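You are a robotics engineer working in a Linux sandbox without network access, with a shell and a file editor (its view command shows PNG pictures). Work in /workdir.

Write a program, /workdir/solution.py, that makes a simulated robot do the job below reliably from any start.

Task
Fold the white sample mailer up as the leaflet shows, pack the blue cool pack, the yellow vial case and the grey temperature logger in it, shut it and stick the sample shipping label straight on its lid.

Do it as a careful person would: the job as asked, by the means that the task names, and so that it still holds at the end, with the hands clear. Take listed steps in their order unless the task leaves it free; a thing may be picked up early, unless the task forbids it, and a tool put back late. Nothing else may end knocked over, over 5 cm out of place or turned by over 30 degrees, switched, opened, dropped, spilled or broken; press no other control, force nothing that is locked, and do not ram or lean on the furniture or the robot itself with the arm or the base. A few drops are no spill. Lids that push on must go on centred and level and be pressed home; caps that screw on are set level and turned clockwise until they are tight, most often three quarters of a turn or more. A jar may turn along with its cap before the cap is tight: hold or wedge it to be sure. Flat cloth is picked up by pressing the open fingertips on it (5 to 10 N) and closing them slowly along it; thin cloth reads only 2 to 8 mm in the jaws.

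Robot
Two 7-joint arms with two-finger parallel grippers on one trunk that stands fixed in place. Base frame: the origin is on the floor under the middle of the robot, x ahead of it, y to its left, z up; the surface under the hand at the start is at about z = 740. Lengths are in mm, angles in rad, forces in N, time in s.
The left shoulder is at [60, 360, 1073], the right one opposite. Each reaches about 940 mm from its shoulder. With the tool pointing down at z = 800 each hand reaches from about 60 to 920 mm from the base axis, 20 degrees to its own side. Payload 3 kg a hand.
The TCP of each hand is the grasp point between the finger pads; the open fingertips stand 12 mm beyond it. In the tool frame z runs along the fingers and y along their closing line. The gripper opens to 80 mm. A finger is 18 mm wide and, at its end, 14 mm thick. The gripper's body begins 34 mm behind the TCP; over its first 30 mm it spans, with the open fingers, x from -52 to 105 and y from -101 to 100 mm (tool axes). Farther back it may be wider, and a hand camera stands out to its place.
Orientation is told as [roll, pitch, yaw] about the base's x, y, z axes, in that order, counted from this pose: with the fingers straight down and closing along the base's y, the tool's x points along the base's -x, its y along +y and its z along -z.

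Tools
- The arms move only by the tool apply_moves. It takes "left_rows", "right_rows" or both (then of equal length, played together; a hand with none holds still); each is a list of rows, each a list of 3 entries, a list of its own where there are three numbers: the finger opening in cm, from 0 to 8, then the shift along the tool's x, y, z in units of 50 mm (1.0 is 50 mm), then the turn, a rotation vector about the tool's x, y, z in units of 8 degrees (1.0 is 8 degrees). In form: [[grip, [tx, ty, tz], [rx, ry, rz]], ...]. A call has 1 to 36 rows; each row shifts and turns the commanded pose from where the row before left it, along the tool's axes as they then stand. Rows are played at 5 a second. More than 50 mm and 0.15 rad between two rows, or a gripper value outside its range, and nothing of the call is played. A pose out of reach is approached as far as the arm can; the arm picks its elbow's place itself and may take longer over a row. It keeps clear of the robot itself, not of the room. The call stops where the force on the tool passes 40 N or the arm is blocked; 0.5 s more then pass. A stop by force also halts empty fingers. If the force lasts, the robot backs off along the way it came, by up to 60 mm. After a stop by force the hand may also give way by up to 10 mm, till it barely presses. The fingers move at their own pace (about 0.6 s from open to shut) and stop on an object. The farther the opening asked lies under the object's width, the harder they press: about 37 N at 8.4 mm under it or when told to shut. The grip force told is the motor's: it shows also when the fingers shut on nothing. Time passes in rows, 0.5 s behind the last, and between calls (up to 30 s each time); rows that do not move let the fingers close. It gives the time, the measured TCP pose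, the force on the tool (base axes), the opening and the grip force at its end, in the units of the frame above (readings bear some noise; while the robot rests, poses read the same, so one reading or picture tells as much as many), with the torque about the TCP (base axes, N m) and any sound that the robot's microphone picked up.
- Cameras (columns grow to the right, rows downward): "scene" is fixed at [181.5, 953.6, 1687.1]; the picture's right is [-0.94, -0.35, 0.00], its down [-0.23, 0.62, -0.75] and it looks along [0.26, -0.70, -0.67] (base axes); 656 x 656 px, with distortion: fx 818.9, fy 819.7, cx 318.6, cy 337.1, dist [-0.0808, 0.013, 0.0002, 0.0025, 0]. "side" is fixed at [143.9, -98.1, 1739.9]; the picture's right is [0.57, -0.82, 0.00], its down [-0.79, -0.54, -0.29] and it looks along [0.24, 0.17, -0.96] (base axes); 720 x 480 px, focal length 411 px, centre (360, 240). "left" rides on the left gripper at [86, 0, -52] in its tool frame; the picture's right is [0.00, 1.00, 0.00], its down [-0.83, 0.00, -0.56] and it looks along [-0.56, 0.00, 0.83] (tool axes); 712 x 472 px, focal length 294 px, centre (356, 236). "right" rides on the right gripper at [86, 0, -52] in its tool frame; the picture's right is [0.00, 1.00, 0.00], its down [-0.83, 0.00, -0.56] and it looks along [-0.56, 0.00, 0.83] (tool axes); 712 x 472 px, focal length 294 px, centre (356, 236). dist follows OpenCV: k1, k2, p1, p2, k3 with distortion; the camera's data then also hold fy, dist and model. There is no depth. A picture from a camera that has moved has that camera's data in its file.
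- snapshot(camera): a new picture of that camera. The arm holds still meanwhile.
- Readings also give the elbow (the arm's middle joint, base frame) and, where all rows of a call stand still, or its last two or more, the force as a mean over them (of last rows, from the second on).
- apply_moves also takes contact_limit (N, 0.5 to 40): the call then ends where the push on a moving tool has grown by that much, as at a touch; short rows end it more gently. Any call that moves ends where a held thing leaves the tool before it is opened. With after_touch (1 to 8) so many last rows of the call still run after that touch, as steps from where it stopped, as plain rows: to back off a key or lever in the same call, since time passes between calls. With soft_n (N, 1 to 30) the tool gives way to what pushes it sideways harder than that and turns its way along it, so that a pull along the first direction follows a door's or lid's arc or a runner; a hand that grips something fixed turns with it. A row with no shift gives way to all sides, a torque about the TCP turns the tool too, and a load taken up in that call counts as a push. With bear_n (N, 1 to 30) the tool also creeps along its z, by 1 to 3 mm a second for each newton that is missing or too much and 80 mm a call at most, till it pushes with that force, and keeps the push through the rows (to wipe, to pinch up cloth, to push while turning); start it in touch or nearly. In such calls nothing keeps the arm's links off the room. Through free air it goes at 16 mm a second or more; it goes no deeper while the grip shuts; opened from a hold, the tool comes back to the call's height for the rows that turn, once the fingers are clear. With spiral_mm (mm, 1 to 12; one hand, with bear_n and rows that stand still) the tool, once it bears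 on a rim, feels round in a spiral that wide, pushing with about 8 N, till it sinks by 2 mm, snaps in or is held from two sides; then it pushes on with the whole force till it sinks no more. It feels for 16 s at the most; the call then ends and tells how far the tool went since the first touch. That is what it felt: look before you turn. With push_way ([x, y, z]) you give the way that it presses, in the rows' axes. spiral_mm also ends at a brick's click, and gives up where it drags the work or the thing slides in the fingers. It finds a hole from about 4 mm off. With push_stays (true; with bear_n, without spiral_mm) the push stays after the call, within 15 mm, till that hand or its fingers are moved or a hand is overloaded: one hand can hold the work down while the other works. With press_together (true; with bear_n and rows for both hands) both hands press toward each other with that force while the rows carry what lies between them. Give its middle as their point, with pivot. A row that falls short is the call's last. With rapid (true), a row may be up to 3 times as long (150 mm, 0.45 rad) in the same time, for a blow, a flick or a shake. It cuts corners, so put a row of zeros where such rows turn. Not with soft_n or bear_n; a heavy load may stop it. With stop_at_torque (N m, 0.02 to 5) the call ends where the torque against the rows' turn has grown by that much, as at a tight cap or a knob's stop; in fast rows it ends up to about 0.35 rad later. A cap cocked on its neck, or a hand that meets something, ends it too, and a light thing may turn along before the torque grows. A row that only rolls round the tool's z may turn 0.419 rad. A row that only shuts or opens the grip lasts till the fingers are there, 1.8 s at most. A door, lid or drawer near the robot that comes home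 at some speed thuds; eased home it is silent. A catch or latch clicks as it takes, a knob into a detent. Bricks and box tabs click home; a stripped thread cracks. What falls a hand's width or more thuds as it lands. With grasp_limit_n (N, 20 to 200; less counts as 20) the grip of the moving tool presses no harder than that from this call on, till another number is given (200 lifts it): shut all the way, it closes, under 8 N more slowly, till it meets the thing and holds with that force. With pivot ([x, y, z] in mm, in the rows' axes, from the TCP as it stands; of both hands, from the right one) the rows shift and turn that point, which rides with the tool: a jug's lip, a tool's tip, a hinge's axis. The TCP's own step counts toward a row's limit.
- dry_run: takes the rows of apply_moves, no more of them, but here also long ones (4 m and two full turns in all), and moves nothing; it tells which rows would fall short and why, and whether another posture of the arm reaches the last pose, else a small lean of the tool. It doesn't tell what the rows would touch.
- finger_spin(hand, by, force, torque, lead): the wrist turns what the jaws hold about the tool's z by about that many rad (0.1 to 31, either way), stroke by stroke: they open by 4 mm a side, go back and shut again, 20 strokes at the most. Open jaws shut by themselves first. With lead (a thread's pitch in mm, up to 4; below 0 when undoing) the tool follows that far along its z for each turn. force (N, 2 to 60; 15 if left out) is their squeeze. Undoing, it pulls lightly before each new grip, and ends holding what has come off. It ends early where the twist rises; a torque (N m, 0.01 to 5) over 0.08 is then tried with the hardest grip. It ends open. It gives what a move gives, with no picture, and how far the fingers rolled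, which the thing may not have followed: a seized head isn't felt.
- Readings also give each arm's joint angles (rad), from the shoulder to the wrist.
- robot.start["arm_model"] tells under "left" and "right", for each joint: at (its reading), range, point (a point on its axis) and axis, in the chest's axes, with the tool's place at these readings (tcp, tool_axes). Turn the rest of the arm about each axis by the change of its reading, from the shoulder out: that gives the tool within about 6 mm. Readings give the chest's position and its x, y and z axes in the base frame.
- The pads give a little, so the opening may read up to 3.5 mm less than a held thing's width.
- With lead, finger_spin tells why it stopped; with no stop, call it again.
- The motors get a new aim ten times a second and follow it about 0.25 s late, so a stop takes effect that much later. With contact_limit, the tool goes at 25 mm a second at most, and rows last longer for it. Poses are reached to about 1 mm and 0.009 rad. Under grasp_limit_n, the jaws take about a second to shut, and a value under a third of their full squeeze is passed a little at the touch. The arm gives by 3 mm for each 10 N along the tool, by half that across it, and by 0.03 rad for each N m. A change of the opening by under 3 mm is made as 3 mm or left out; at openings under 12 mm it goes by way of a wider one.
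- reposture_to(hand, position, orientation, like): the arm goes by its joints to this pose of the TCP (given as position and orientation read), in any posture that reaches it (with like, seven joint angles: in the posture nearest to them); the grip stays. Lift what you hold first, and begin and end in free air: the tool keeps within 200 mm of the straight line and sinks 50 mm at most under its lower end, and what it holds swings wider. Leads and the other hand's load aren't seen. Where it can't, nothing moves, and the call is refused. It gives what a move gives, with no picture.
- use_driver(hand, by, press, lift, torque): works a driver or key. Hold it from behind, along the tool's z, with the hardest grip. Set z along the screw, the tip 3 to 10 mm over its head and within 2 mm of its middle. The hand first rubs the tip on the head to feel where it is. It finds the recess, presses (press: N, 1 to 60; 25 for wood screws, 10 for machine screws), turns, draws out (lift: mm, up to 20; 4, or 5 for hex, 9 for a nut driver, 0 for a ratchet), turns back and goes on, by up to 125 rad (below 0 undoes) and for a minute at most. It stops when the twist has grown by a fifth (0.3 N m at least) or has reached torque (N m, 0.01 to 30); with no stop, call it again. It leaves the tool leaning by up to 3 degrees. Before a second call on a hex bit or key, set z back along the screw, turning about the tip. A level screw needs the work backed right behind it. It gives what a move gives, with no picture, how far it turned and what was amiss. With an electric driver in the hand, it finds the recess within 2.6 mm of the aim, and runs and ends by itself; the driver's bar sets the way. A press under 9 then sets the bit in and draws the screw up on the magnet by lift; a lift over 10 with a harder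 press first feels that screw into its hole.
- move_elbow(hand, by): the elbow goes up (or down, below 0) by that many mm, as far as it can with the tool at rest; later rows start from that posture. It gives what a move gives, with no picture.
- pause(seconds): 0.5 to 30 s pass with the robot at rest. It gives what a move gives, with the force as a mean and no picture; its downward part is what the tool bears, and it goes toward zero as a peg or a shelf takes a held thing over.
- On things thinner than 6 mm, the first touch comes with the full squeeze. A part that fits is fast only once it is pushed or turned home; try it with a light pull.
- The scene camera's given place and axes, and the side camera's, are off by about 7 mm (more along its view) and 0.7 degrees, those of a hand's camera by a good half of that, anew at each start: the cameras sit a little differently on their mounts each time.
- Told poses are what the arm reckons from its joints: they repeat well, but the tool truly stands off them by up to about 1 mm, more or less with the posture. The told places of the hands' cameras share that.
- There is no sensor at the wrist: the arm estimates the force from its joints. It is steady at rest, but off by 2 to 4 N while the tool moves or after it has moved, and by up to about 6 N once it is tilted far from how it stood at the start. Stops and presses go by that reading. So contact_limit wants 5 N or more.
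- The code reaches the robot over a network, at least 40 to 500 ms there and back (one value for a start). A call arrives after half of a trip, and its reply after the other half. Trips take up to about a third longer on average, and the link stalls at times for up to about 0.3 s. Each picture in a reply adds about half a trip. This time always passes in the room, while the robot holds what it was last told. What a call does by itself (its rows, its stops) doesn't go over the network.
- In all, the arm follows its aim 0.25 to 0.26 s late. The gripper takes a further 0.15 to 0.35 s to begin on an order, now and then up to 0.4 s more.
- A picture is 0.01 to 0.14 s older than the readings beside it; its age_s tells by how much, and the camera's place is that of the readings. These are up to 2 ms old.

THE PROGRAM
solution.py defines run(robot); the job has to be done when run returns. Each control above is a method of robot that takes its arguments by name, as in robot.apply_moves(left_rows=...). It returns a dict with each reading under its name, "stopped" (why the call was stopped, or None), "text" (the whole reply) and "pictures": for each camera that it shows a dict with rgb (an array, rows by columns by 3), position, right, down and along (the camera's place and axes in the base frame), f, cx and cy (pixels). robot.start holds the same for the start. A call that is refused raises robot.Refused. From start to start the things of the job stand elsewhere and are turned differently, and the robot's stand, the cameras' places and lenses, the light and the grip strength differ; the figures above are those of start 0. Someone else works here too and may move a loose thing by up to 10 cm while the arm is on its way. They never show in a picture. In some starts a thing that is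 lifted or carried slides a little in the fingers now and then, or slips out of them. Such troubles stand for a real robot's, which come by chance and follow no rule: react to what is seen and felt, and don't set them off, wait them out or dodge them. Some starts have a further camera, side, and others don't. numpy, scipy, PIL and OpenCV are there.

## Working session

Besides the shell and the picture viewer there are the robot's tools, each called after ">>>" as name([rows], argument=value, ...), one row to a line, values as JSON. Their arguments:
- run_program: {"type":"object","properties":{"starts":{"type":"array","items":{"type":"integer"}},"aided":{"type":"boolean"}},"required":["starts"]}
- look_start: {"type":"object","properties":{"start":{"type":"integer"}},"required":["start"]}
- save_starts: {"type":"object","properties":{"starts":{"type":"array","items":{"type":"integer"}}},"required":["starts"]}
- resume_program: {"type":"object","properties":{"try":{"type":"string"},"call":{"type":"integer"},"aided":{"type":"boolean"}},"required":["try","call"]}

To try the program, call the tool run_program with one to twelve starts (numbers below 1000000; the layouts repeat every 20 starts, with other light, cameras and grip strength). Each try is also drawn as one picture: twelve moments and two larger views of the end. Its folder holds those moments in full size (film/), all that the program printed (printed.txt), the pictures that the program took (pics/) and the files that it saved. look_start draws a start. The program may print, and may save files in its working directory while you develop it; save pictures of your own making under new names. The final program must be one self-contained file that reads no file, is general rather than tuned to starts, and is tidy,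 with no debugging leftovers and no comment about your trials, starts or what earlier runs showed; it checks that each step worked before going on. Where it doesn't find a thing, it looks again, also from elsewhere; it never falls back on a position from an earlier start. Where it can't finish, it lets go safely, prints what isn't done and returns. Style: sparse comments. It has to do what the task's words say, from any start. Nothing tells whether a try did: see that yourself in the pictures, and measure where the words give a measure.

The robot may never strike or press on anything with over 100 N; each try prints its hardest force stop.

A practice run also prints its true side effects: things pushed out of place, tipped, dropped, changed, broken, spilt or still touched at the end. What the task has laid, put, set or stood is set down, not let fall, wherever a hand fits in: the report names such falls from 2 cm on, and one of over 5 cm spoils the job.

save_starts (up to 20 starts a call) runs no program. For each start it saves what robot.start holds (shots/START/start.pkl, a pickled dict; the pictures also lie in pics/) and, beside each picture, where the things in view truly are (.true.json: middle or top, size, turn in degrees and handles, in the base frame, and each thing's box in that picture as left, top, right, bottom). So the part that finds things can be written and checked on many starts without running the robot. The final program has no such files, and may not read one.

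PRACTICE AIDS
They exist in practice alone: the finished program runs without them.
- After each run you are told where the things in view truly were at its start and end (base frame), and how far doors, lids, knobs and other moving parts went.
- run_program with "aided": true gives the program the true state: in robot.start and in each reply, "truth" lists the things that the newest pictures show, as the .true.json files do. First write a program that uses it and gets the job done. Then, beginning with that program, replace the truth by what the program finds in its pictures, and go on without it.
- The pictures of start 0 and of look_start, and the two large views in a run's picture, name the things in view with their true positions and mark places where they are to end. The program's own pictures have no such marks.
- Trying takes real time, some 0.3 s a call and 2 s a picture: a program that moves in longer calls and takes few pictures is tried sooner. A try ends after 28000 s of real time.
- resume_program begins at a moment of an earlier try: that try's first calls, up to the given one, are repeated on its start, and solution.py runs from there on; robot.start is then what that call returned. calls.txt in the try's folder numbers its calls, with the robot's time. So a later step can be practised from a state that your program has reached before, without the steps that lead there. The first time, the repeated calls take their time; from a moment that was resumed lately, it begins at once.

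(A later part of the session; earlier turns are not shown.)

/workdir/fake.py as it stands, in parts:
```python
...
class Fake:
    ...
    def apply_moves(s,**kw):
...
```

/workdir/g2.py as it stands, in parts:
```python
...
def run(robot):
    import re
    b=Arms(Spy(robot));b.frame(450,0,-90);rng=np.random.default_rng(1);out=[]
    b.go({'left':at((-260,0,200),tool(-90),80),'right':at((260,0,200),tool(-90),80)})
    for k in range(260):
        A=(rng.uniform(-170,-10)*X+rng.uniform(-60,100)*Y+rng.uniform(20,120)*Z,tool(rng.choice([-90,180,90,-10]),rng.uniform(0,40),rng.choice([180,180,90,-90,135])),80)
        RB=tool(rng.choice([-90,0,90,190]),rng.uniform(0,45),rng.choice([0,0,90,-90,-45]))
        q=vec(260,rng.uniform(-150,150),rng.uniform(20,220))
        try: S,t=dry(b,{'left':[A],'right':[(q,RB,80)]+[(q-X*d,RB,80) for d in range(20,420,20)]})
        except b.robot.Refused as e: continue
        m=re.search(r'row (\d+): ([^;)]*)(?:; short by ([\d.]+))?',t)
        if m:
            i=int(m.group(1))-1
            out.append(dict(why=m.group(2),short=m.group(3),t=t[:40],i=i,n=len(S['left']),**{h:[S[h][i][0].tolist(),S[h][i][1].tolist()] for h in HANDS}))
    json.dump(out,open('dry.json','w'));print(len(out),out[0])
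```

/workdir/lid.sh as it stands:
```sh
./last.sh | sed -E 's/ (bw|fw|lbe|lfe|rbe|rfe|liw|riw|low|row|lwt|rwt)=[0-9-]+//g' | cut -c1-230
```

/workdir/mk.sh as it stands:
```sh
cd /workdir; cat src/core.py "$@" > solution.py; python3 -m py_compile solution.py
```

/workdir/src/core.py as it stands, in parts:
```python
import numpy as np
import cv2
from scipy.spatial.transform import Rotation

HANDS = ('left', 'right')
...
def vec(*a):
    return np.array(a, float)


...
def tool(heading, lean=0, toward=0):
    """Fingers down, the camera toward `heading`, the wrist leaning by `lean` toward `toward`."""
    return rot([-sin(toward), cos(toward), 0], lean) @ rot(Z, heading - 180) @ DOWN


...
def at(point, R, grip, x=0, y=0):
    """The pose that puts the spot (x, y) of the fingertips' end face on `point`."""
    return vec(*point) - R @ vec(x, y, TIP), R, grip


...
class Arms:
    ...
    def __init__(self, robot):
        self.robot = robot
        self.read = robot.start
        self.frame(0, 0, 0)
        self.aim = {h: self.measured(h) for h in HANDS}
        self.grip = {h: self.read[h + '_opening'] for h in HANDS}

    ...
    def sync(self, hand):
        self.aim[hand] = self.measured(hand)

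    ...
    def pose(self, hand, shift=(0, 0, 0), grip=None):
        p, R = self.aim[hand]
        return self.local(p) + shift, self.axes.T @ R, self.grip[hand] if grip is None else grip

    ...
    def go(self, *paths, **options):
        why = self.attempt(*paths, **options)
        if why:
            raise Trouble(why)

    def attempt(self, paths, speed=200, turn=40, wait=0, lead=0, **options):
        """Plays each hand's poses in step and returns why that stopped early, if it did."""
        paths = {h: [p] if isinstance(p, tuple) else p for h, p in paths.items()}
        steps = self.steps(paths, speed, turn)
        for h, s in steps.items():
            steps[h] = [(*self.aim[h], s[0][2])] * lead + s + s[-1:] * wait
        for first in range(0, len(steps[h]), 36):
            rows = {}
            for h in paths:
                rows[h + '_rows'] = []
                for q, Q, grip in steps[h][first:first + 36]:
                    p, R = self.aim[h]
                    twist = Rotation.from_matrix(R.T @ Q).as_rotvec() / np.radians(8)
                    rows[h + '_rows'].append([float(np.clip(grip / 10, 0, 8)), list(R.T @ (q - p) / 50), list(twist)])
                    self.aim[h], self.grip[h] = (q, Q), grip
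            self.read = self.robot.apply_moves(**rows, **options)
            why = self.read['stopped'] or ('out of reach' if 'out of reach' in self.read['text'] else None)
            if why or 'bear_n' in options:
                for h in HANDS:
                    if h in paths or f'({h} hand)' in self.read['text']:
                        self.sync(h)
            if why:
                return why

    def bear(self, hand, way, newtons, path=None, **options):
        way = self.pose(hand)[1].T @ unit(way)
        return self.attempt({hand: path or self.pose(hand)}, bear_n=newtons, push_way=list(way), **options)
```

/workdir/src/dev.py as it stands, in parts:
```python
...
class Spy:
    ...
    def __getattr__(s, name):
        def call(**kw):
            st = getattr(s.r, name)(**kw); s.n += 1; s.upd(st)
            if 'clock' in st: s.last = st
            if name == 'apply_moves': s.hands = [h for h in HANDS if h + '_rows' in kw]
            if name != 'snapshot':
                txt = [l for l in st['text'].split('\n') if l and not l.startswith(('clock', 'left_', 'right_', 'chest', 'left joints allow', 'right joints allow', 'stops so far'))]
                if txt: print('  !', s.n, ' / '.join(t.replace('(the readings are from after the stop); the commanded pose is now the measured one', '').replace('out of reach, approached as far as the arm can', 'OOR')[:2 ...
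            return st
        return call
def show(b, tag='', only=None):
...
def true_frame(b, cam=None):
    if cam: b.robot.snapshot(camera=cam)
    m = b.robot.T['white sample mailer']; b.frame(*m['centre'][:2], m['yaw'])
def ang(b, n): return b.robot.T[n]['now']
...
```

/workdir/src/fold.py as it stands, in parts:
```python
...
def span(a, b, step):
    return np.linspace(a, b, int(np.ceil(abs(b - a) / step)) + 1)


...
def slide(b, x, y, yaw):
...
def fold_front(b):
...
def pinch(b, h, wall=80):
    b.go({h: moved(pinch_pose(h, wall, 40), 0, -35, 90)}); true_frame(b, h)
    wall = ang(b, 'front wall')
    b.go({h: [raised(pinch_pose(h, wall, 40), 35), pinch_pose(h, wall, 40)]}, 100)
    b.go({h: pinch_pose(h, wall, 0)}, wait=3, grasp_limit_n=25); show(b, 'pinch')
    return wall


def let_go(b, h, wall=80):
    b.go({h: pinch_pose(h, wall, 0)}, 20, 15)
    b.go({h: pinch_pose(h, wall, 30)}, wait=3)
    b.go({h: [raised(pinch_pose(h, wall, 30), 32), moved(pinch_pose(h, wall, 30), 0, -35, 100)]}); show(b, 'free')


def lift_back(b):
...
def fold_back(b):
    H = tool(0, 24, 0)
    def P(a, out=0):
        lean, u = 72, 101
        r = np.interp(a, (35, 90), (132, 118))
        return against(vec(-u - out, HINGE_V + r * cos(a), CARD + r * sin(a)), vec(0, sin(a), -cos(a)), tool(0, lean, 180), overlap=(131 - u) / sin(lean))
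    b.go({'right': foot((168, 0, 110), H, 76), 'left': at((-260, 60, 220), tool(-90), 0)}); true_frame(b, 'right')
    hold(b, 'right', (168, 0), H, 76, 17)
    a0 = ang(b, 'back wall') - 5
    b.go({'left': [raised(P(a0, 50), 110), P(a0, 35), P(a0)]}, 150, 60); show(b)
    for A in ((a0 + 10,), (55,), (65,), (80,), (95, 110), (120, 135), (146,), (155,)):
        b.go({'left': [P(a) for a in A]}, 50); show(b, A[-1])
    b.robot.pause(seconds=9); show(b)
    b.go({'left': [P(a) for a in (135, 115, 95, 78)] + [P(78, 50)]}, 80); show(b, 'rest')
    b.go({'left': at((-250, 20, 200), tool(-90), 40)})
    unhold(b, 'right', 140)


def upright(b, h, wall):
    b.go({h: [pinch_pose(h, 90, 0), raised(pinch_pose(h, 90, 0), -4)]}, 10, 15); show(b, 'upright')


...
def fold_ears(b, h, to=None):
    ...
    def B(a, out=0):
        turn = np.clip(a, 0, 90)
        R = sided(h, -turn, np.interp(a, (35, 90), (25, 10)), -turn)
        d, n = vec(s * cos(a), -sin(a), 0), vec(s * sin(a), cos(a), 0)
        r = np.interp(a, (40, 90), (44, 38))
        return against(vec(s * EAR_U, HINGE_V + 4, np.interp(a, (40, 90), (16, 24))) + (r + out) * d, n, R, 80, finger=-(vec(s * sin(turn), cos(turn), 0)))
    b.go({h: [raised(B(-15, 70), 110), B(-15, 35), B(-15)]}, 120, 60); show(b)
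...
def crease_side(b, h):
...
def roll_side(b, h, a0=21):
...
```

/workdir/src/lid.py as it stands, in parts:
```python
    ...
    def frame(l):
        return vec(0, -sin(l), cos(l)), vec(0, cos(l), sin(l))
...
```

View /workdir/v/lay.png

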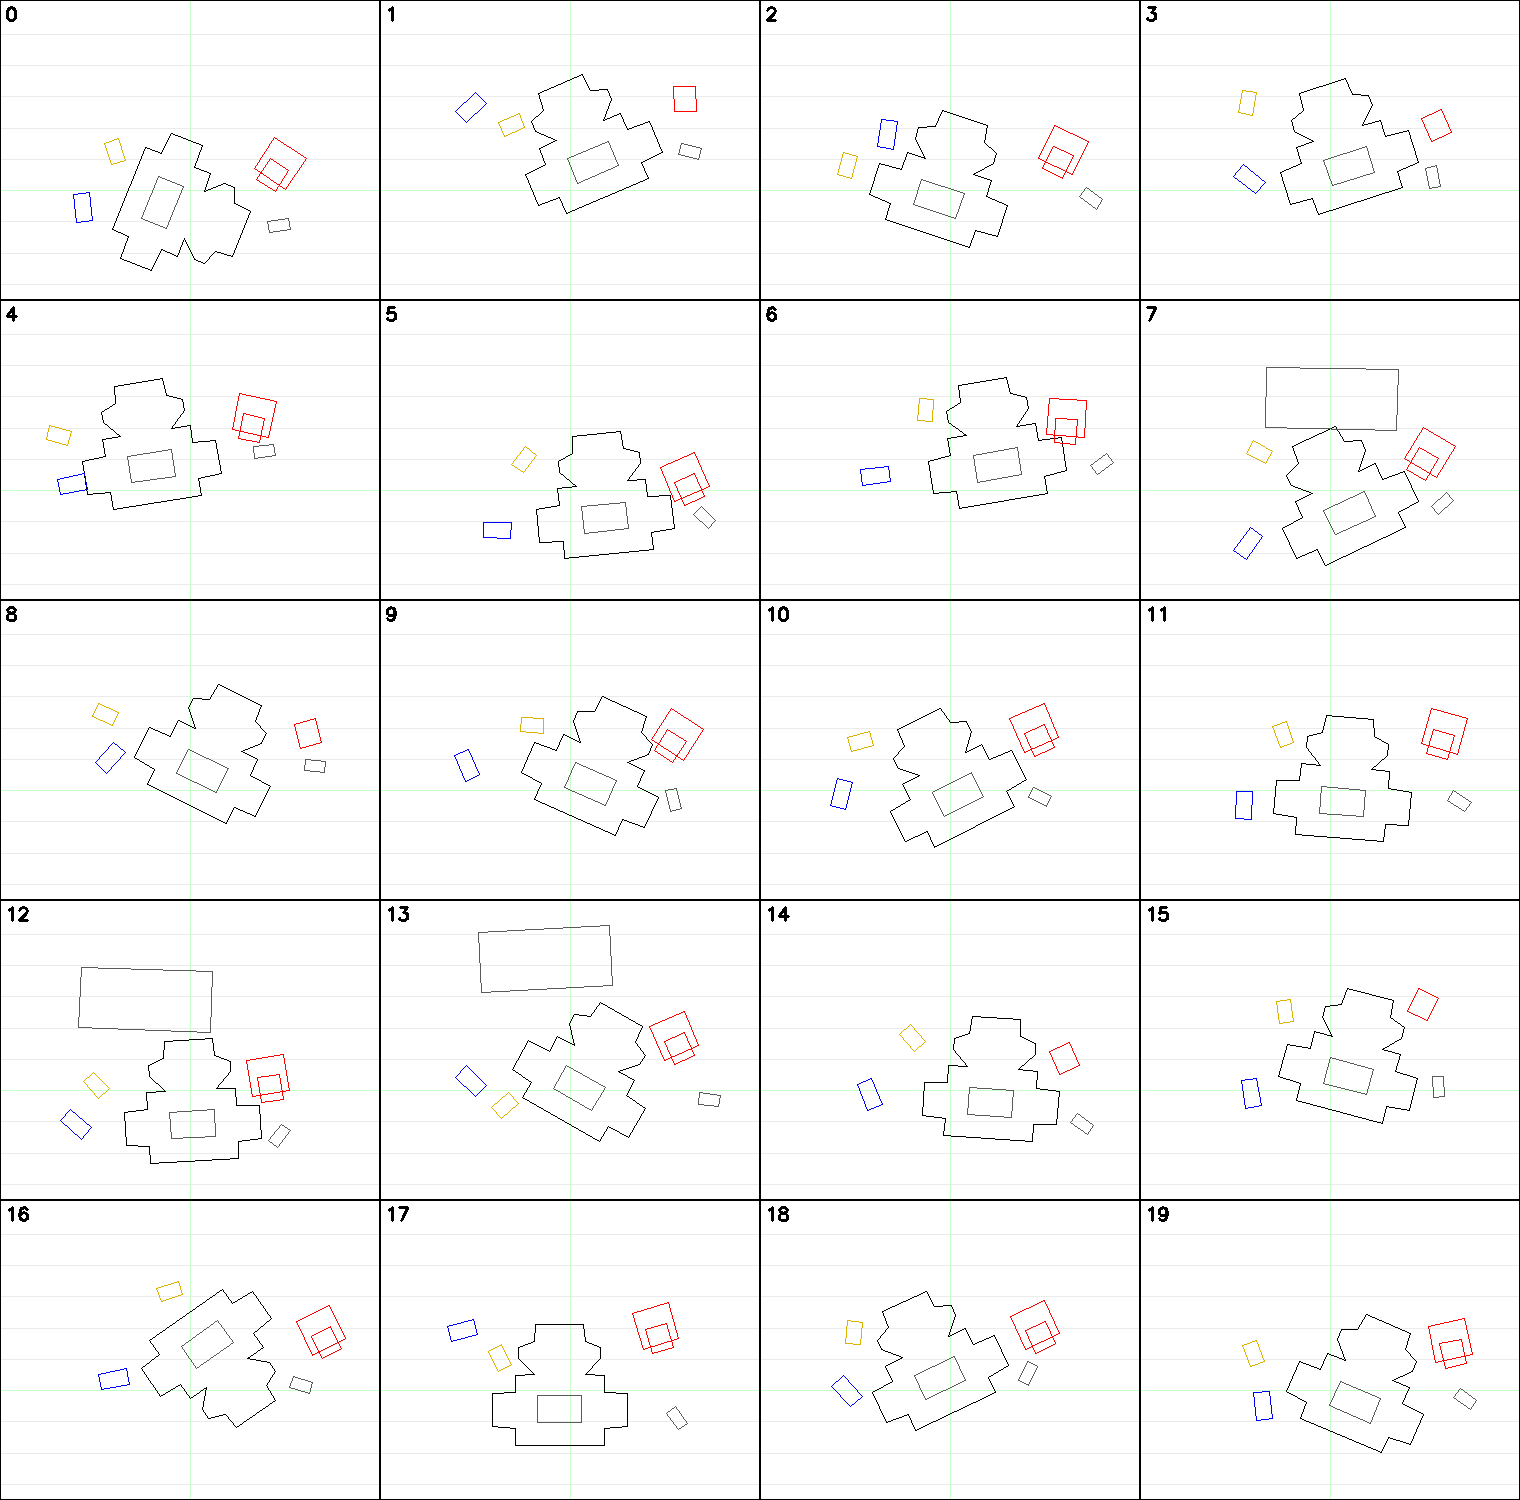

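```bash
cd /workdir; ls runs/042_start11/pics | head; ls runs/041_start11/pics | head; for r in 036 037 038 039 040; do echo "== $r"; sed -n '/^def main/,$p' runs/${r}_start11/solution.py | head -30; done; sed 's/  */ /g;s/\[ /[/g;s/ \]/]/g' runs/042_start11/log.txt | sed -E 's/ (bw|fw|lbe|lfe|rbe|rfe|liw|riw|low|row|lwt|rwt)=[0-9-]+//g' | cut -c1-200 | tail -32
```

```text
271_right.json
271_right.png
317_right.json
317_right.png
335_left.json
335_left.png
336_right.json
336_right.png
222_scene.json
222_scene.png
223_side.json
223_side.png
229_left.json
229_left.png
237_left.json
237_left.png
243_left.json
243_left.png
== 036
def main(b):
    b.frame(510,20,-90)
    h='right';s=1;R=tool(-90)
    S = lambda gap,z: (vec(s * (95.3 - gap / 2), -8, z), R, gap)
    for gap,z in ((31,34),(22,28),(16,24),(16,21),(16,18.5),(16,16),(12,16),(8,16),(8,14)):
        b.attempt({h: S(gap,z)}, 6, wait=5, grasp_limit_n=25); show(b, (gap,z))
    b.attempt({h: (S(10,34)[0], R, 30)}, 10, wait=3); show(b, 'open')
    b.attempt({h: [b.pose(h, (0, 0, 75)), b.pose(h, (s * 140, 0, 130))]}); true_frame(b, h); show(b)
== 037
def main(b):
    b.frame(510,20,-90)
    b.grip['left']=0
    let_go(b,'left',88)
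    b.go({'left':at((-300,-20,240),tool(180),80),'right':at((200,-20,200),tool(0),40)})
    w=pinch(b,'right');upright(b,'right',w)
    crease_side(b,'left');roll_side(b,'left');let_go(b,'right',90)
== 038
def main(b):
    b.frame(510,20,-90)
    h='left';s=-1;R=tool(-90)
    b.aim['right']=(b.origin+b.axes@raised(pinch_pose('right',90,0),-4)[0], b.axes@pinch_pose('right',90,0)[1]); b.grip['right']=0
    S = lambda gap, z: (vec(s * (95.3 - gap / 2), -8, z), R, gap)
    for gap, z in ((24, 36), (17, 34), (12, 32), (9,32), (12, 29), (12, 27), (12, 25), (12, 22), (12, 19)):
        b.attempt({h: S(gap, z)}, 8, wait=4, grasp_limit_n=25); show(b, (gap, z))
        if 'click' in b.read['text']:
            print({k: v for k, v in b.read.items() if not k.startswith(('left', 'right', 'chest', 'truth', 'text', 'pic'))})
            break
    b.attempt({h: (S(12, 34)[0], R, 30)}, 15, wait=3); show(b, 'open')
    b.go({h: [b.pose(h, (0, 0, 65)), b.pose(h, (s * 140, 0, 130))]}); true_frame(b, h); show(b)
    let_go(b,'right',90)
    b.go({'left':at((-300,-20,240),tool(180),80),'right':at((0,-20,230),tool(-90),80)})
== 039
def main(b):
    b.frame(510,20,-90)
    h='left';s=-1;R=tool(-90)
    b.aim['right']=(b.origin+b.axes@raised(pinch_pose('right',90,0),-4)[0], b.axes@pinch_pose('right',90,0)[1]); b.grip['right']=0
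    S = lambda gap, z: (vec(s * (96 - gap / 2), -8, z), R, gap)
    for gap, z in ((38, 40), (34, 32), (26, 33), (20,35), (14, 37), (8, 39), (4,39), (13, 37), (13, 28), (13, 25), (13, 22)):
        b.attempt({h: S(gap, z)}, 8, wait=4, grasp_limit_n=25); show(b, (gap, z))
        if 'click' in b.read['text']:
            print({k: v for k, v in b.read.items() if not k.startswith(('left', 'right', 'chest', 'truth', 'text', 'pic'))})
            break
    b.attempt({h: (S(12, 34)[0], R, 30)}, 15, wait=3); show(b, 'open')
    b.go({h: [b.pose(h, (0, 0, 65)), b.pose(h, (s * 140, 0, 130))]}); show(b)
    let_go(b,'right',90)
    b.go({'left':at((-300,-20,240),tool(180),80),'right':at((0,-20,230),tool(-90),80)})
== 040
def main(b):
    b.frame(510,22,-90)
    h='left';s=-1;R=tool(-90)
    b.frame(510,20,-90);b.aim['right']=(b.origin+b.axes@raised(pinch_pose('right',90,0),-4)[0], b.axes@pinch_pose('right',90,0)[1]); b.grip['right']=0
    S = lambda gap, z, g=None: (vec(s * (97 - gap / 2), -8, z), R, gap if g is None else g)
    for a in ((40, 40), (36, 29), (24, 32), (10, 34, 0), (10, 34, 0), (10, 27, 0), (10, 21, 0), (10, 21, 20), (10,18,20)):
        b.attempt({h: S(*a)}, 8, wait=4, grasp_limit_n=200); show(b, a); print(b.read['left_gripper_force'])
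        if 'click' in b.read['text']:
            print({k: v for k, v in b.read.items() if not k.startswith(('left', 'right', 'chest', 'truth', 'text', 'pic'))})
    b.attempt({h: (S(12, 34)[0], R, 30)}, 15, wait=3); show(b, 'open')
    b.go({h: [b.pose(h, (0, 0, 65)), b.pose(h, (s * 140, 0, 130))]}); show(b)
    let_go(b,'right',90)
    b.go({'left':at((-300,-20,240),tool(180),80),'right':at((0,-20,230),tool(-90),80)})
[31 t=567 45] r[126.4 84.5 107.3] e[1.4 1. 0.7] F[2 4 -1] g79 | box [3.2 -16.8 15.] y-2.0 t14 llw=172 l=14 rlw=37 tf=88
[32 t=569 90] r[100.3 70.8 107.3] e[2.9 0.5 0.7] F[8 1 1] g79 | box [3. -13.8 16.] y0.0 t15 llw=172 l=15 rlw=91 tf=88
[33 t=570 145] r[74.5 78.7 107.1] e[1.9 0.3 0.5] F[5 1 2] g80 | box [5.7 -9.6 16.] y2.0 t15 llw=172 l=15 rlw=139 tf=88
[34 t=573 straddle] r[70.4 50. 106.9] e[2.4 1.4 0.3] F[6 5 1] g21 | box [5.8 -11.6 15.] y1.0 t14 llw=172 l=14 rlw=150
[35 t=575 flat] r[70. 56. 107.] e[1.9 0.5 0.4] F[4 -1 2] g6 | box [4.9 -12.7 15.] y0.0 t14 llw=172 l=14 rlw=172
[36 t=576] r[69.8 56.3 106.8] e[1.8 0.8 2.2] F[4 -1 5] g6 | box [4.9 -12.7 15.] y0.0 t14 llw=172 l=14 rlw=172
[37 t=578 20] l[-68.2 40.1 102.6] e[-0.1 -0. 1.1] F[1 1 2] g5 r[69.7 41.3 103.7] e[1.7 1.1 2.2] F[6 -2 4] g6 | box [4.8 -10.7 14.] y1.0 t13 llw=172 l=33 rlw=172
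[38 t=579 40] l[-68.1 26.7 95.3] e[-0.1 -0.1 1.9] F[-2 1 4] g5 r[69.7 27.8 95.9] e[1.7 1.1 2.5] F[6 -2 5] g6 | box [4.1 -1.7 6.] y1.0 t5 llw=172 l=45 rlw=172
[40 t=590] l[-68.1 40.5 103.8] e[-0.1 0.4 2.3] F[-1 0 4] g5 r[69.5 41.6 104.8] e[1.4 1.5 3.3] F[6 -2 4] g6 | box [4.1 -0.7 5.] y1.0 t3 llw=172 l=24 rlw=172
[41 t=593 open] l[-68.8 40.1 104.1] e[-0.7 -0. 2.6] F[0 0 -1] g60 r[70. 41.5 105.2] e[1.9 1.3 3.7] F[3 1 0] g60 | box [0.2 11. 1.] y-1.0 t0 llw=124 l=21 rlw=126
[42 t=596 rest] l[-187.6 40.3 131.8] e[0.5 0.2 0.3] F[1 1 -2] g60 r[189.7 40.4 131.9] e[1.7 0.3 0.4] F[2 2 -1] g60 | box [0.1 13. 1.] y-1.0 t0 llw=104 l=21 rlw=103
[45 t=607] l[-299.2 -37.4 252.6] e[0.3 0.9 0.3] F[1 1 0] g80 r[42.6 -70.1 273.] e[1.4 2.3 0.7] F[1 0 2] g80 | box [0. 0. 1.] y0.0 t0 llw=104 l=21 rlw=103 tf=88
[46 t=610] r[1.4 -0.1 137.2] e[1.4 2.2 0.2] F[2 0 0] g80 | box [-0.3 4. 1.] y0.0 t0 llw=103 l=23 rlw=103 tf=89
[47 t=611 30] r[1.3 -22.6 126.1] e[1.3 2.1 0.6] F[4 3 0] g80 | box [0.2 -2. 1.] y0.0 t0 llw=103 l=27 rlw=103 tf=88
[48 t=612 40] r[1.7 -34.6 118.6] e[1.7 1.9 1.1] F[2 4 2] g80 | box [-0.2 -9.1 1.] y0.0 t0 llw=103 l=32 rlw=103 tf=88
[49 t=613 50] r[1.7 -44.8 109.] e[1.7 2. 1.4] F[2 3 0] g80 | box [0. -12. 1.] y0.0 t0 llw=103 l=40 rlw=103 tf=88
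[50 t=614 56] r[1.6 -50.4 102.8] e[1.6 1.7 2.] F[3 1 3] g80 | box [0. -12. 1.] y0.0 t0 llw=103 l=46 rlw=103 tf=88
[51 t=616 (56, 95, 34)] r[1. -34.9 118.9] e[1. 4. 7.] F[4 3 9] g45 | box [-0.6 -27.2 1.] y0.0 t0 llw=103 l=32 rlw=103 tf=104
[52 t=618 (56, 108, 34)] r[0.9 -29.5 115.4] e[0.9 3. 7.1] F[4 0 13] g43 | box [-0.6 -27.2 2.] y0.0 t0 llw=103 l=31 rlw=103 tf=111
[53 t=619 (57, 120, 34)] r[0.8 -23.6 114.7] e[0.8 3.7 10.1] F[6 -1 17] g43 | box [-0.6 -27.2 7.] y0.0 t6 llw=103 l=37 rlw=103 tf=112
[54 t=621 (62, 117, 33)] r[0.7 -25.4 111.2] e[0.7 4.5 13.5] F[5 0 22] g45 | box [-0.7 -26.2 9.] y0.0 t8 llw=103 l=43 rlw=103 tf=109
[55 t=623 (67, 112, 31)] r[0.5 -28.2 105.9] e[0.5 5. 14.5] F[4 2 25] g48 | box [-0.7 -26.2 12.] y0.0 t11 llw=103 l=51 rlw=103 tf=104
[56 t=624 (72, 106, 27)] r[0.5 -31. 103.2] e[0.5 6.3 16.9] F[8 2 27] g50 | box [-0.7 -26.2 12.] y0.0 t11 llw=103 l=54 rlw=103 tf=101
[57 t=626] r[0.9 -51.9 87.] e[0.9 4.1 5.] F[1 3 9] g72 | box [-1.1 -22.2 1.] y0.0 t0 llw=103 l=55 rlw=103 tf=89
[58 t=627 (78, 70, 84, 16)] r[0.6 -57. 90.] e[0.6 5.4 9.4] F[4 4 14] g74 | box [-0.8 -25.2 1.] y0.0 t0 llw=103 l=57 rlw=103 tf=73
[59 t=628 (84, 70, 88, 10)] r[0.4 -59.5 92.6] e[0.4 8. 16.4] F[5 5 22] g78 | box [-1.8 -25.3 1.] y0.0 t0 llw=103 l=57 rlw=103 tf=66
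[60 t=630 (90, 70, 90, 10)] r[0.2 -62. 88.4] e[0.2 8.1 21.4] F[11 1 34] g80 | box [-1.8 -25.3 1.] y0.0 t0 llw=103 l=60 rlw=103 tf=62
[61 t=631 (92, 70, 90, 10)] r[0.3 -62.2 87.6] e[0.3 7.9 23.7] F[13 -1 36] g80 | box [-1.8 -25.3 2.] y-1.0 t0 llw=103 l=61 rlw=103 tf=62
 ! 62 stopped in row 6 (right hand): the held thing left the tool; the commanded pose is now the measured one
[62 t=632 TROUBLE stopped in row 6 (right hand): the held] r[1.5 -68.6 122.7] e[0. 0. 0.] F[3 1 0] g70 | box [0.5 -51.2 1.] y0.0 t0 llw=103 l=34 rlw=103 tf=80
[64 t=632 end] r[1.5 -68.6 122.7] e[0. 0. 0.] F[3 1 0] g70 | box [0.5 -51.2 1.] y0.0 t0 llw=103 l=34 rlw=103 tf=80
[0.3 0.2 -0.2 2. 0.1 0.9 0.] [0.6 0.5 -0. 2. -0.2 0.6 -0.7]
```

```bash
cd /workdir; for r in 035 036 040; do echo "== $r"; sed 's/  */ /g;s/\[ /[/g;s/ \]/]/g' runs/${r}_start11/log.txt | sed -E 's/ (lbe|lfe|l|tf|llw|rlw)=[0-9-]+//g' | cut -c1-210 | tail -16; done;  sed -n '/^def main/,$p' runs/041_start11/solution.py;  sed -n '/^def main/,$p' runs/034_start11/solution.py; sed -n '/^def main/,$p' runs/035_start11/solution.py
```

```text
== 035
[1 t=307 (31, 34)] l[-55.6 -54.8 48.1] e[0. 0. -0.1] F[1 0 14] g3 r[80.8 -7.4 35.7] e[1. 0.6 1.7] F[9 1 8] g31 | box [2. 2. 1.] y0.0 t0 bw=78 fw=90 rbe=93 rfe=90 riw=100 row=90 rwt=50
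[2 t=309 (31, 30)] l[-55.7 -54.8 48.1] e[-0.1 0. -0.1] F[2 1 13] g3 r[80.4 -7.3 32.4] e[0.6 0.7 2.4] F[8 0 7] g31 | box [2. 2. 1.] y0.0 t0 bw=78 fw=90 rbe=92 rfe=90 riw=102 row=90 rwt=50
[3 t=311 (31, 27)] l[-55.7 -54.8 48.1] e[-0.1 0. -0.1] F[0 -1 15] g3 r[80.5 -7.4 30.6] e[0.7 0.6 3.6] F[9 0 10] g31 | box [2. 2. 1.] y0.0 t0 bw=79 fw=90 rbe=92 rfe=90 riw=102 row=90 rwt=51
[4 t=313 (31, 24)] l[-55.9 -54.8 48.] e[-0.3 0. -0.2] F[0 0 14] g3 r[80. -7.2 30.3] e[0.2 0.8 6.3] F[11 -4 18] g32 | box [1. 2. 1.] y0.0 t0 bw=79 fw=90 rbe=93 rfe=92 riw=98 row=90 rwt=54
[5 t=315 (26, 24)] l[-56. -54.8 48.] e[-0.4 0. -0.2] F[1 1 12] g3 r[82.2 -7.2 30.1] e[-0.1 0.8 6.1] F[7 -3 18] g29 | box [1. 2. 1.] y0.0 t0 bw=79 fw=90 rbe=89 rfe=89 riw=100 row=89 rwt=56
[6 t=317 (20, 24)] l[-56. -54.8 48.] e[-0.4 0. -0.2] F[1 0 13] g3 r[85.1 -7.3 30.2] e[-0.2 0.7 6.2] F[5 -2 18] g23 | box [1. 2. 1.] y0.0 t0 bw=80 fw=90 rbe=89 rfe=90 riw=106 row=89 rwt=57
[7 t=319 (15, 24)] l[-56. -54.8 48.] e[-0.4 0. -0.2] F[1 0 13] g3 r[87.3 -7.1 30.2] e[-0.5 0.9 6.2] F[6 -1 16] g18 | box [1. 2. 1.] y0.0 t0 bw=80 fw=90 rbe=89 rfe=90 riw=111 row=89 rwt=58
[8 t=320 (10, 24)] l[-56. -54.8 47.9] e[-0.4 0. -0.3] F[0 0 12] g3 r[90. -7.2 29.9] e[-0.3 0.8 5.9] F[7 -1 16] g12 | box [1. 2. 1.] y0.0 t0 bw=81 fw=90 rbe=90 rfe=90 riw=117 row=90 rwt=58
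[9 t=322 (6, 24)] l[-56.1 -54.8 47.9] e[-0.5 0. -0.3] F[1 1 13] g3 r[91.5 -7.2 29.8] e[-0.8 0.8 5.8] F[4 -2 17] g9 | box [1. 2. 1.] y0.0 t0 bw=81 fw=90 rbe=90 rfe=90 riw=120 row=90 rwt=60
[10 t=323 open] l[-56.1 -54.8 47.9] e[-0.5 0. -0.3] F[0 0 13] g3 r[90.2 -6.9 29.3] e[-0.1 1.1 5.3] F[7 -2 15] g30 | box [1. 2. 1.] y0.0 t0 bw=82 fw=90 rbe=90 rfe=90 riw=101 row=90 rwt=65
[12 t=325] l[-57. -56.7 47.8] e[-0.4 0.1 -0.4] F[0 0 13] g3 r[229.2 -10.5 154.2] e[-0.1 -0.5 0.2] F[2 2 1] g30 | box [0. 0. 2.] y0.0 t0 bw=82 fw=90 rwt=33
[14 t=325 end] l[-57. -56.7 47.8] e[-0.4 0.1 -0.4] F[0 0 13] g3 r[229.2 -10.5 154.2] e[-0.1 -0.5 0.2] F[2 2 1] g30 | box [0. 0. 2.] y0.0 t0 bw=82 fw=90 rwt=33
[0.2 0.4 0.4 2.4 1.3 0.2 -2.2] [0.3 0.1 -0. 2.5 0. 0.6 0.3]
== 036
[1 t=308 (31, 34)] l[-55.7 -54.8 48.1] e[-0.1 0. -0.1] F[2 0 14] g3 r[80.7 -7.5 35.8] e[0.9 0.5 1.8] F[10 0 8] g31 | box [2. 2. 1.] y0.0 t0 bw=78 fw=90 rbe=93 rfe=90 riw=100 row=90 rwt=50
[2 t=311 (22, 28)] l[-56.4 -54.9 47.9] e[-0.8 -0.1 -0.3] F[1 0 13] g3 r[84.2 -7.2 30.5] e[-0.1 0.8 2.5] F[7 -2 9] g23 | box [1. 2. 1.] y0.0 t0 bw=79 fw=90 rbe=91 rfe=90 riw=110 row=90 rwt=52
[3 t=314 (16, 24)] l[-56.4 -54.9 47.9] e[-0.8 -0.1 -0.3] F[0 1 12] g3 r[86.4 -7. 30.4] e[-0.9 1. 6.4] F[6 -3 17] g19 | box [1. 2. 1.] y0.0 t0 bw=80 fw=90 rbe=89 rfe=90 riw=113 row=90 rwt=53
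[4 t=316 (16, 21)] l[-56.4 -55. 47.9] e[-0.8 -0.2 -0.3] F[0 1 12] g3 r[86.6 -7. 30.2] e[-0.7 1. 9.2] F[7 -3 24] g19 | box [1. 2. 1.] y0.0 t0 bw=81 fw=90 rbe=89 rfe=90 riw=112 row=90 rwt=55
[5 t=318 (16, 18.5)] l[-56.5 -55. 47.9] e[-0.9 -0.2 -0.3] F[0 2 12] g3 r[86.6 -6.9 30.] e[-0.7 1.1 11.5] F[8 -5 28] g19 | box [1. 2. 1.] y0.0 t0 bw=81 fw=90 rbe=89 rfe=90 riw=110 row=90 rwt=58
[6 t=320 (16, 16)] l[-56.5 -55. 47.9] e[-0.9 -0.2 -0.3] F[1 1 12] g3 r[86.5 -7.1 29.9] e[-0.8 0.9 13.9] F[9 -6 33] g19 | box [1. 2. 1.] y0.0 t0 bw=81 fw=90 rbe=89 rfe=90 riw=106 row=89 rwt=62
 ! 7 stopped in row 2 (right hand): the force on the tool passed its limit at 40 N 
[7 t=321 (12, 16)] r[88.7 -5.7 29.6] e[0. 0. 0.] F[5 2 1] g12 | box [0. 4. 2.] y0.0 t0 bw=81 fw=90 rbe=90 rfe=90 riw=112 row=90 rwt=64
[8 t=325 (8, 16)] r[89.6 -6.1 29.] e[-1.7 1.9 13.] F[7 -3 29] g10 | box [0. 3. 2.] y0.0 t0 bw=82 fw=90 rbe=90 rfe=90 riw=112 row=90 rwt=68
[9 t=327 (8, 14)] r[89.5 -6. 28.5] e[-1.8 2. 14.5] F[7 -5 33] g10 | box [0. 3. 2.] y0.0 t0 bw=83 fw=90 rbe=90 rfe=90 riw=106 row=90 rwt=73
 ! 10 heard: click, click
[10 t=331 open] r[89.5 -8.9 33.7] e[-0.8 -0.9 -0.3] F[1 0 -2] g30 | box [1. 3. 1.] y0.0 t0 bw=88 fw=90 rbe=90 rfe=90 riw=99 row=90 rwt=80
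[12 t=332] r[229.2 -12.3 163.7] e[-0.1 -1.3 -0.3] F[1 0 0] g30 | box [0. 0. 2.] y0.0 t0 bw=88 fw=90 riw=99 rwt=80
[14 t=332 end] r[229.2 -12.3 163.7] e[-0.1 -1.3 -0.3] F[1 0 0] g30 | box [0. 0. 2.] y0.0 t0 bw=88 fw=90 riw=99 rwt=80
[0.2 0.4 0.4 2.4 1.3 0.2 -2.2] [0.4 0. -0. 2.5 0. 0.6 0.3]
== 040
32.2
[6 t=398 (10, 27, 0)] l[-92.9 -7.9 33.2] e[-0.9 0.1 6.2] F[-8 -4 20] g9 r[55. -55.6 46.9] e[-3. 0.9 2.9] F[9 1 14] g3 | box [-3. 2. 1.] y-1.0 t0 bw=88 fw=90 liw=109 low=90 lwt=71 riw=99 row=90 rwt=80
31.8
[7 t=400 (10, 21, 0)] l[-92.7 -7.8 32.5] e[-0.7 0.2 11.5] F[-11 -10 34] g9 r[55. -55.6 46.8] e[-3. 0.9 2.8] F[8 0 14] g3 | box [-2. 2. 1.] y-1.0 t0 bw=88 fw=90 liw=105 low=90 lwt=75 riw=99 row=90 rwt=80
32.2
 ! 8 heard: click, click / stopped in row 1 (left hand): the force on the tool passed its limit at 40 N 
[8 t=401 (10, 21, 20)] l[-89. -7.7 26.3] e[0. 0. 0.] F[1 1 2] g20 | box [-2. 3. 2.] y-2.0 t0 bw=89 fw=90 liw=86 low=90 lwt=93 riw=99 row=90 rwt=80
0.1
{'stopped': 'stopped in row 1 (left hand): the force on the tool passed its limit at 40 N (the readings are from after the stop); the commanded pose is now the measured one', 'clock': 401.2, 'heard': 'click, cl
[9 t=404 (10, 18, 20)] l[-89.4 -7.3 26.2] e[2.6 0.7 8.2] F[4 -3 22] g20 | box [-2. 3. 2.] y-2.0 t0 bw=89 fw=90 liw=86 low=90 lwt=93 riw=99 row=90 rwt=80
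0.1
[10 t=406 open] l[-91.1 -7.9 33.8] e[-0.1 0.1 -0.2] F[0 0 0] g30 | box [-2. 3. 2.] y-2.0 t0 bw=89 fw=90 liw=86 low=90 lwt=93 riw=99 row=90 rwt=80
[11 t=408] l[-231.1 -7.2 163.5] e[-0.1 0.8 -0.5] F[0 1 -1] g30 | box [-2. 3. 2.] y-2.0 t0 bw=89 fw=90 liw=86 riw=99 row=90 rwt=80
[14 t=412 free] r[55.1 -55. 151.4] e[-2.9 1.5 3.4] F[1 0 -1] g30 | box [3. 10. 1.] y2.0 t0 bw=89 fw=90 lwt=93 riw=99 row=90 rwt=80
[17 t=416 end] l[-300.6 -17.9 251.7] e[-0.6 2.1 -0.6] F[1 0 1] g80 r[-2.5 -16.2 245.6] e[-2.5 3.8 3.3] F[3 1 -1] g80 | box [4. 13. 1.] y4.0 t0 bw=89 fw=90 liw=86 low=90 lwt=93 rwt=80
[-0. -0.2 0.1 2.5 0.1 0.8 -1.5] [0.7 0.2 0. 2.1 0. 0.9 0.8]
def main(b):
    for c in ('scene','side'): b.robot.snapshot(camera=c)
    T=b.robot.T
    b.go({'right':at((300,-20,240),tool(-90),80)})
    for h,n,side,hd in (('left','blue cool pack',-1,178),('left','yellow vial case',1,20),('right','grey temperature logger',0,237)):
        pick(b,h,n,*T[n]['centre'][:2],hd)
        true_frame(b,h); lay(b,h,n,side)
        b.robot.snapshot(camera=h); true_frame(b)
        for m in ITEMS: print(m,b.local(T[m]['centre']),T[m]['yaw']-b.yaw,T[m]['tilt'])
        b.go({h:at((SIDE[h]*300,-20,240),tool(-90),80)})
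def main(b):
    fold_back(b)
    b.robot.snapshot(camera='left');show(b)
    w=fold_ears(b,'left',(510,20,-90));let_go(b,'right',w);w=fold_ears(b,'right')
    crease_side(b,'right');roll_side(b,'right')
def main(b):
    b.frame(510,20,-90)
    h='right';s=1;R=tool(-90)
    S = lambda gap,z: (vec(s * (95.3 - gap / 2), -8, z), R, gap)
    for gap,z in ((31,34),(31,30),(31,27),(31,24),(26,24),(20,24),(15,24),(10,24),(6,24)):
        b.go({h: S(gap,z)}, 10, wait=4, grasp_limit_n=25); show(b, (gap,z))
    b.attempt({h: (S(10,24)[0], R, 30)}, wait=3); show(b, 'open')
    b.attempt({h: [b.pose(h, (0, 0, 75)), b.pose(h, (s * 140, 0, 130))]}); true_frame(b, h); show(b)
```

```bash
cd /workdir; mkdir -p old; cp -r src old/src_042; python3 - <<'EOF'
import re
s=open('src/core.py').read()
a=s.index('    def attempt(self'); b=s.index('    def bear(self')
s=s[:a]+'''    def attempt(self, paths, speed=200, turn=40, wait=0, lead=0, loaded=False, **options):
        """Plays each hand's poses in step and returns why that stopped early, if it did."""
        paths = {h: [p] if isinstance(p, tuple) else p for h, p in paths.items()}
        steps = self.steps(paths, speed, turn)
        for h, s in steps.items():
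            steps[h] = [(*self.aim[h], s[0][2])] * lead + s + s[-1:] * wait
        done = 0
        while done < len(steps[h]):
            rows = {}
            for h in paths:
                rows[h + '_rows'] = []
                for q, Q, grip in steps[h][done:done + 36]:
                    p, R = self.aim[h]
                    twist = Rotation.from_matrix(R.T @ Q).as_rotvec() / np.radians(8)
                    shift = R.T @ (q - p) / 50
                    shift, twist = shift / max(1, np.linalg.norm(shift) / 0.999), twist / max(1, np.linalg.norm(twist) / 1.07)
                    rows[h + '_rows'].append([float(np.clip(grip / 10, 0, 8)), list(shift), list(twist)])
                    self.aim[h] = p + R @ shift * 50, R @ Rotation.from_rotvec(twist * np.radians(8)).as_matrix()
                    self.grip[h] = grip
            self.read = self.robot.apply_moves(**rows, **options)
            self.clicks += str(self.read.get('heard') or '').count('click')
            why = self.read['stopped'] or ('out of reach' if 'out of reach' in self.read['text'] else None)
            for g in HANDS if self.read['stopped'] else paths if why or 'bear_n' in options else ():
                self.sync(g)
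            if why and (loaded or 'left the tool' not in why):
                return why
            done += int(re.search(r'row (\\d+)', why)[1]) if why else 36

'''+s[b:]
s=s.replace("import numpy as np\nimport cv2\n","import re\n\nimport cv2\nimport numpy as np\n")
s=s.replace("        self.frame(0, 0, 0)\n","        self.clicks = 0\n        self.frame(0, 0, 0)\n")
open('src/core.py','w').write(s)

s=open('src/fold.py').read()
s=s.replace("(120, 135), (146,), (155,)):","(120, 135), (142,)):").replace("for a in (135, 115, 95, 78)] + [P(78, 50)]","for a in (130, 112, 92, 72)] + [P(72, 50)]")
s=s.replace("np.interp(a, (40, 90), (16, 24))","np.interp(a, (40, 90), (16, 28))")
a=s.index("    S = lambda gap, z: (vec(s * (95.3")
s=s[:a]+'''    S = lambda gap, z, grip=None: (vec(s * (96.5 - gap / 2), -8, z), R, gap if grip is None else grip)
    inner = s * b.pose(h)[0][0] - 40
    b.go({h: [(vec(s * (inner + k / 2), -8, z), R, k) for k in span(80, 96.5 - inner, 5)]}, 12); show(b, 'straddle')
    before = b.clicks
    for a in ((36, 30), (24, 32), (10, 34, 0), (10, 27, 0), (10, 22, 0), (10, 22, 20), (10, 18, 20)):
        b.attempt({h: S(*a)}, 8, wait=4, grasp_limit_n=200); show(b, a)
    b.go({h: S(10, 34, 30)}, 15, wait=3); show(b, 'open')
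    b.go({h: [b.pose(h, (0, 0, 65)), b.pose(h, (s * 140, 0, 130))]}); true_frame(b, h); show(b, b.clicks - before)
'''
open('src/fold.py','w').write(s)

s=open('src/dev.py').read()
s=s.replace("            if 'clock' in st: s.last = st\n","""            if 'clock' in st: s.last = st
            if name == 'snapshot':
                import sys as _s
                f = _s._getframe(); st_ = []
                while f: st_.append(f.f_code.co_name); f = f.f_back
                _pickle.dump(dict(pic={k: {**v, 'rgb': cv2.imencode('.png', v['rgb'])[1]} for k, v in st['pictures'].items()}, truth=s.T, fresh=s.fresh, stack=st_, read={k: v for k, v in s.last.items() if k.startswith(HANDS)}), open(f'shot{s.n:04d}.pkl', 'wb'))
""")
s=s.replace("    if cam: b.robot.snapshot(camera=cam)\n","    if cam: b.robot.snapshot(camera=cam); b.sync(cam)\n")
open('src/dev.py','w').write(s)
EOF
cat > r.py <<'EOF'
def main(b):
    slide(b,433,0,-90)
    fold_front(b); lift_back(b); fold_back(b)
    b.robot.snapshot(camera='left');show(b)
    w=fold_ears(b,'left',(510,20,-90));let_go(b,'right',w);w=fold_ears(b,'right')
    crease_side(b,'right');roll_side(b,'right')
    let_go(b,'left',88)
    b.go({'left':at((-300,-20,240),tool(180),80),'right':at((200,-20,200),tool(0),40)})
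    w=pinch(b,'right');upright(b,'right',w)
    crease_side(b,'left');roll_side(b,'left');let_go(b,'right',90)
EOF
grep -n "slide(b" runs/0[23]*/solution.py | grep -v def | tail -5; ./mk.sh src/dev.py src/fold.py src/pack.py src/lid.py r.py
```

```text
runs/027_start11/solution.py:378:    slide(b,432,20,-90);fold_front(b);lift_back(b)
runs/029_start11/solution.py:398:    slide(b,432,20,-90);fold_front(b);lift_back(b);fold_back(b)
```

```bash
cd /workdir; sed -i 's/slide(b,433,0,-90)/slide(b,432,20,-90)/' r.py; ./mk.sh src/dev.py src/fold.py src/pack.py src/lid.py r.py
```

```text
(no output)
```

>>> run_program(starts=[11], aided=true)

```text
start 11: the program ran to its end; ended at 395 s after 172 calls; force stops 0; side effects: none; picture: runs/043_start11/film.png
truly, at the start (base frame, mm): white sample mailer middle [461.0, -40.0, 741.0], turned -95.0 degrees; blue cool pack middle [453.0, 276.0, 748.0], turned -2.0 degrees; white sample mailer inside top [465.0, -40.0, 743.0], turned -95.0 degrees; yellow vial case middle [680.0, 150.0, 749.0], turned -160.0 degrees; grey temperature logger middle [466.0, -414.0, 748.0], turned 57.0 degrees; sample shipping label middle [649.0, -354.0, 815.0], turned -106.0 degrees; white sample mailer left back ear middle [553.0, 68.0, 741.0], turned to 0.0 degrees (shut 90.0, open 0.0); white sample mailer left lid wing middle [639.0, 50.0, 741.0], turned to 0.0 degrees (shut 90.0, open 0.0); white sample mailer left inner wall middle [475.0, 146.0, 741.0], turned to 0.0 degrees (shut 90.0, open 0.0); white sample mailer left wall top middle [473.0, 115.0, 741.0], turned to 0.0 degrees (shut 90.0, open 0.0); white sample mailer left outer wall middle [470.0, 82.0, 741.0], turned to -0.0 degrees (shut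 90.0, open 0.0); label feeder middle [690.0, -366.0, 777.0], turned -106.0 degrees; white sample mailer right inner wall middle [446.0, -226.0, 741.0], turned to 0.0 degrees (shut 90.0, open 0.0); white sample mailer right wall top middle [448.0, -194.0, 741.0], turned to 0.0 degrees (shut 90.0, open 0.0); white sample mailer right back ear middle [535.0, -161.0, 741.0], turned to 0.0 degrees (shut 90.0, open 0.0); white sample mailer lid middle [630.0, -53.0, 741.0], turned to -0.0 degrees (shut 90.0, open 0.0)
truly, at the end (base frame, mm): white sample mailer middle [510.0, 20.0, 741.0], turned -90.0 degrees; blue cool pack middle [453.0, 276.0, 748.0], turned -2.0 degrees; white sample mailer inside top [514.0, 20.0, 743.0], turned -90.0 degrees; yellow vial case middle [659.0, 121.0, 749.0], turned -159.0 degrees; grey temperature logger middle [466.0, -414.0, 748.0], turned 57.0 degrees; sample shipping label middle [649.0, -354.0, 815.0], turned -106.0 degrees; white sample mailer right front ear middle [473.0, -72.0, 773.0], turned to 84.5 degrees (shut 90.0, open 0.0); white sample mailer front wall middle [448.0, 20.0, 770.0], turned to 79.1 degrees (shut 90.0, open 0.0); white sample mailer right inner wall middle [510.0, -93.0, 803.0], turned to 72.3 degrees (shut 90.0, open 0.0); white sample mailer left wall top middle [510.0, 150.0, 790.0], turned to 33.9 degrees (shut 90.0, open 0.0); white sample mailer right wall top middle [510.0, -116.0, 785.0], turned to 33.1 degrees (shut 90.0, open 0.0); white sample mailer left lid wing middle [590.0, 123.0, 853.0], turned to 1.4 degrees (shut 90.0, open 0.0); white sample mailer left inner wall middle [510.0, 123.0, 805.0], turned to 71.9 degrees (shut 90.0, open 0.0); white sample mailer right outer wall middle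 [510.0, -95.0, 762.0], turned to 43.5 degrees (shut 90.0, open 0.0); white sample mailer right back ear middle [548.0, -72.0, 774.0], turned to 85.1 degrees (shut 90.0, open 0.0); white sample mailer right lid wing middle [590.0, -83.0, 853.0], turned to 0.7 degrees (shut 90.0, open 0.0)
truly, parts that move: white sample mailer left back ear turns from 90 (shut) to 0 (open) degrees: 0 at the start, -2.2 to 142.8 on the way, 89.4 at the end; white sample mailer left lid wing turns from 90 (shut) to 0 (open) degrees: 0 at the start, 0 to 8.7 on the way, 1.4 at the end; white sample mailer left inner wall turns from 90 (shut) to 0 (open) degrees: 0 at the start, 0 to 124 on the way, 71.9 at the end; white sample mailer left wall top turns from 90 (shut) to 0 (open) degrees: 0 at the start, 0 to 65.4 on the way, 33.9 at the end; white sample mailer left outer wall turns from 90 (shut) to 0 (open) degrees: -0 at the start, -0 to 90.5 on the way, 89.3 at the end; white sample mailer right inner wall turns from 90 (shut) to 0 (open) degrees: 0 at the start, 0 to 124.1 on the way, 72.3 at the end; white sample mailer right wall top turns from 90 (shut) to 0 (open) degrees: 0 at the start, -0.3 to 64 on the way, 33.1 at the end; white sample mailer right back ear turns from 90 (shut) to 0 (open) degrees: 0 at the start, -2.2 to 144.3 on the way, 85.1 at the end
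```

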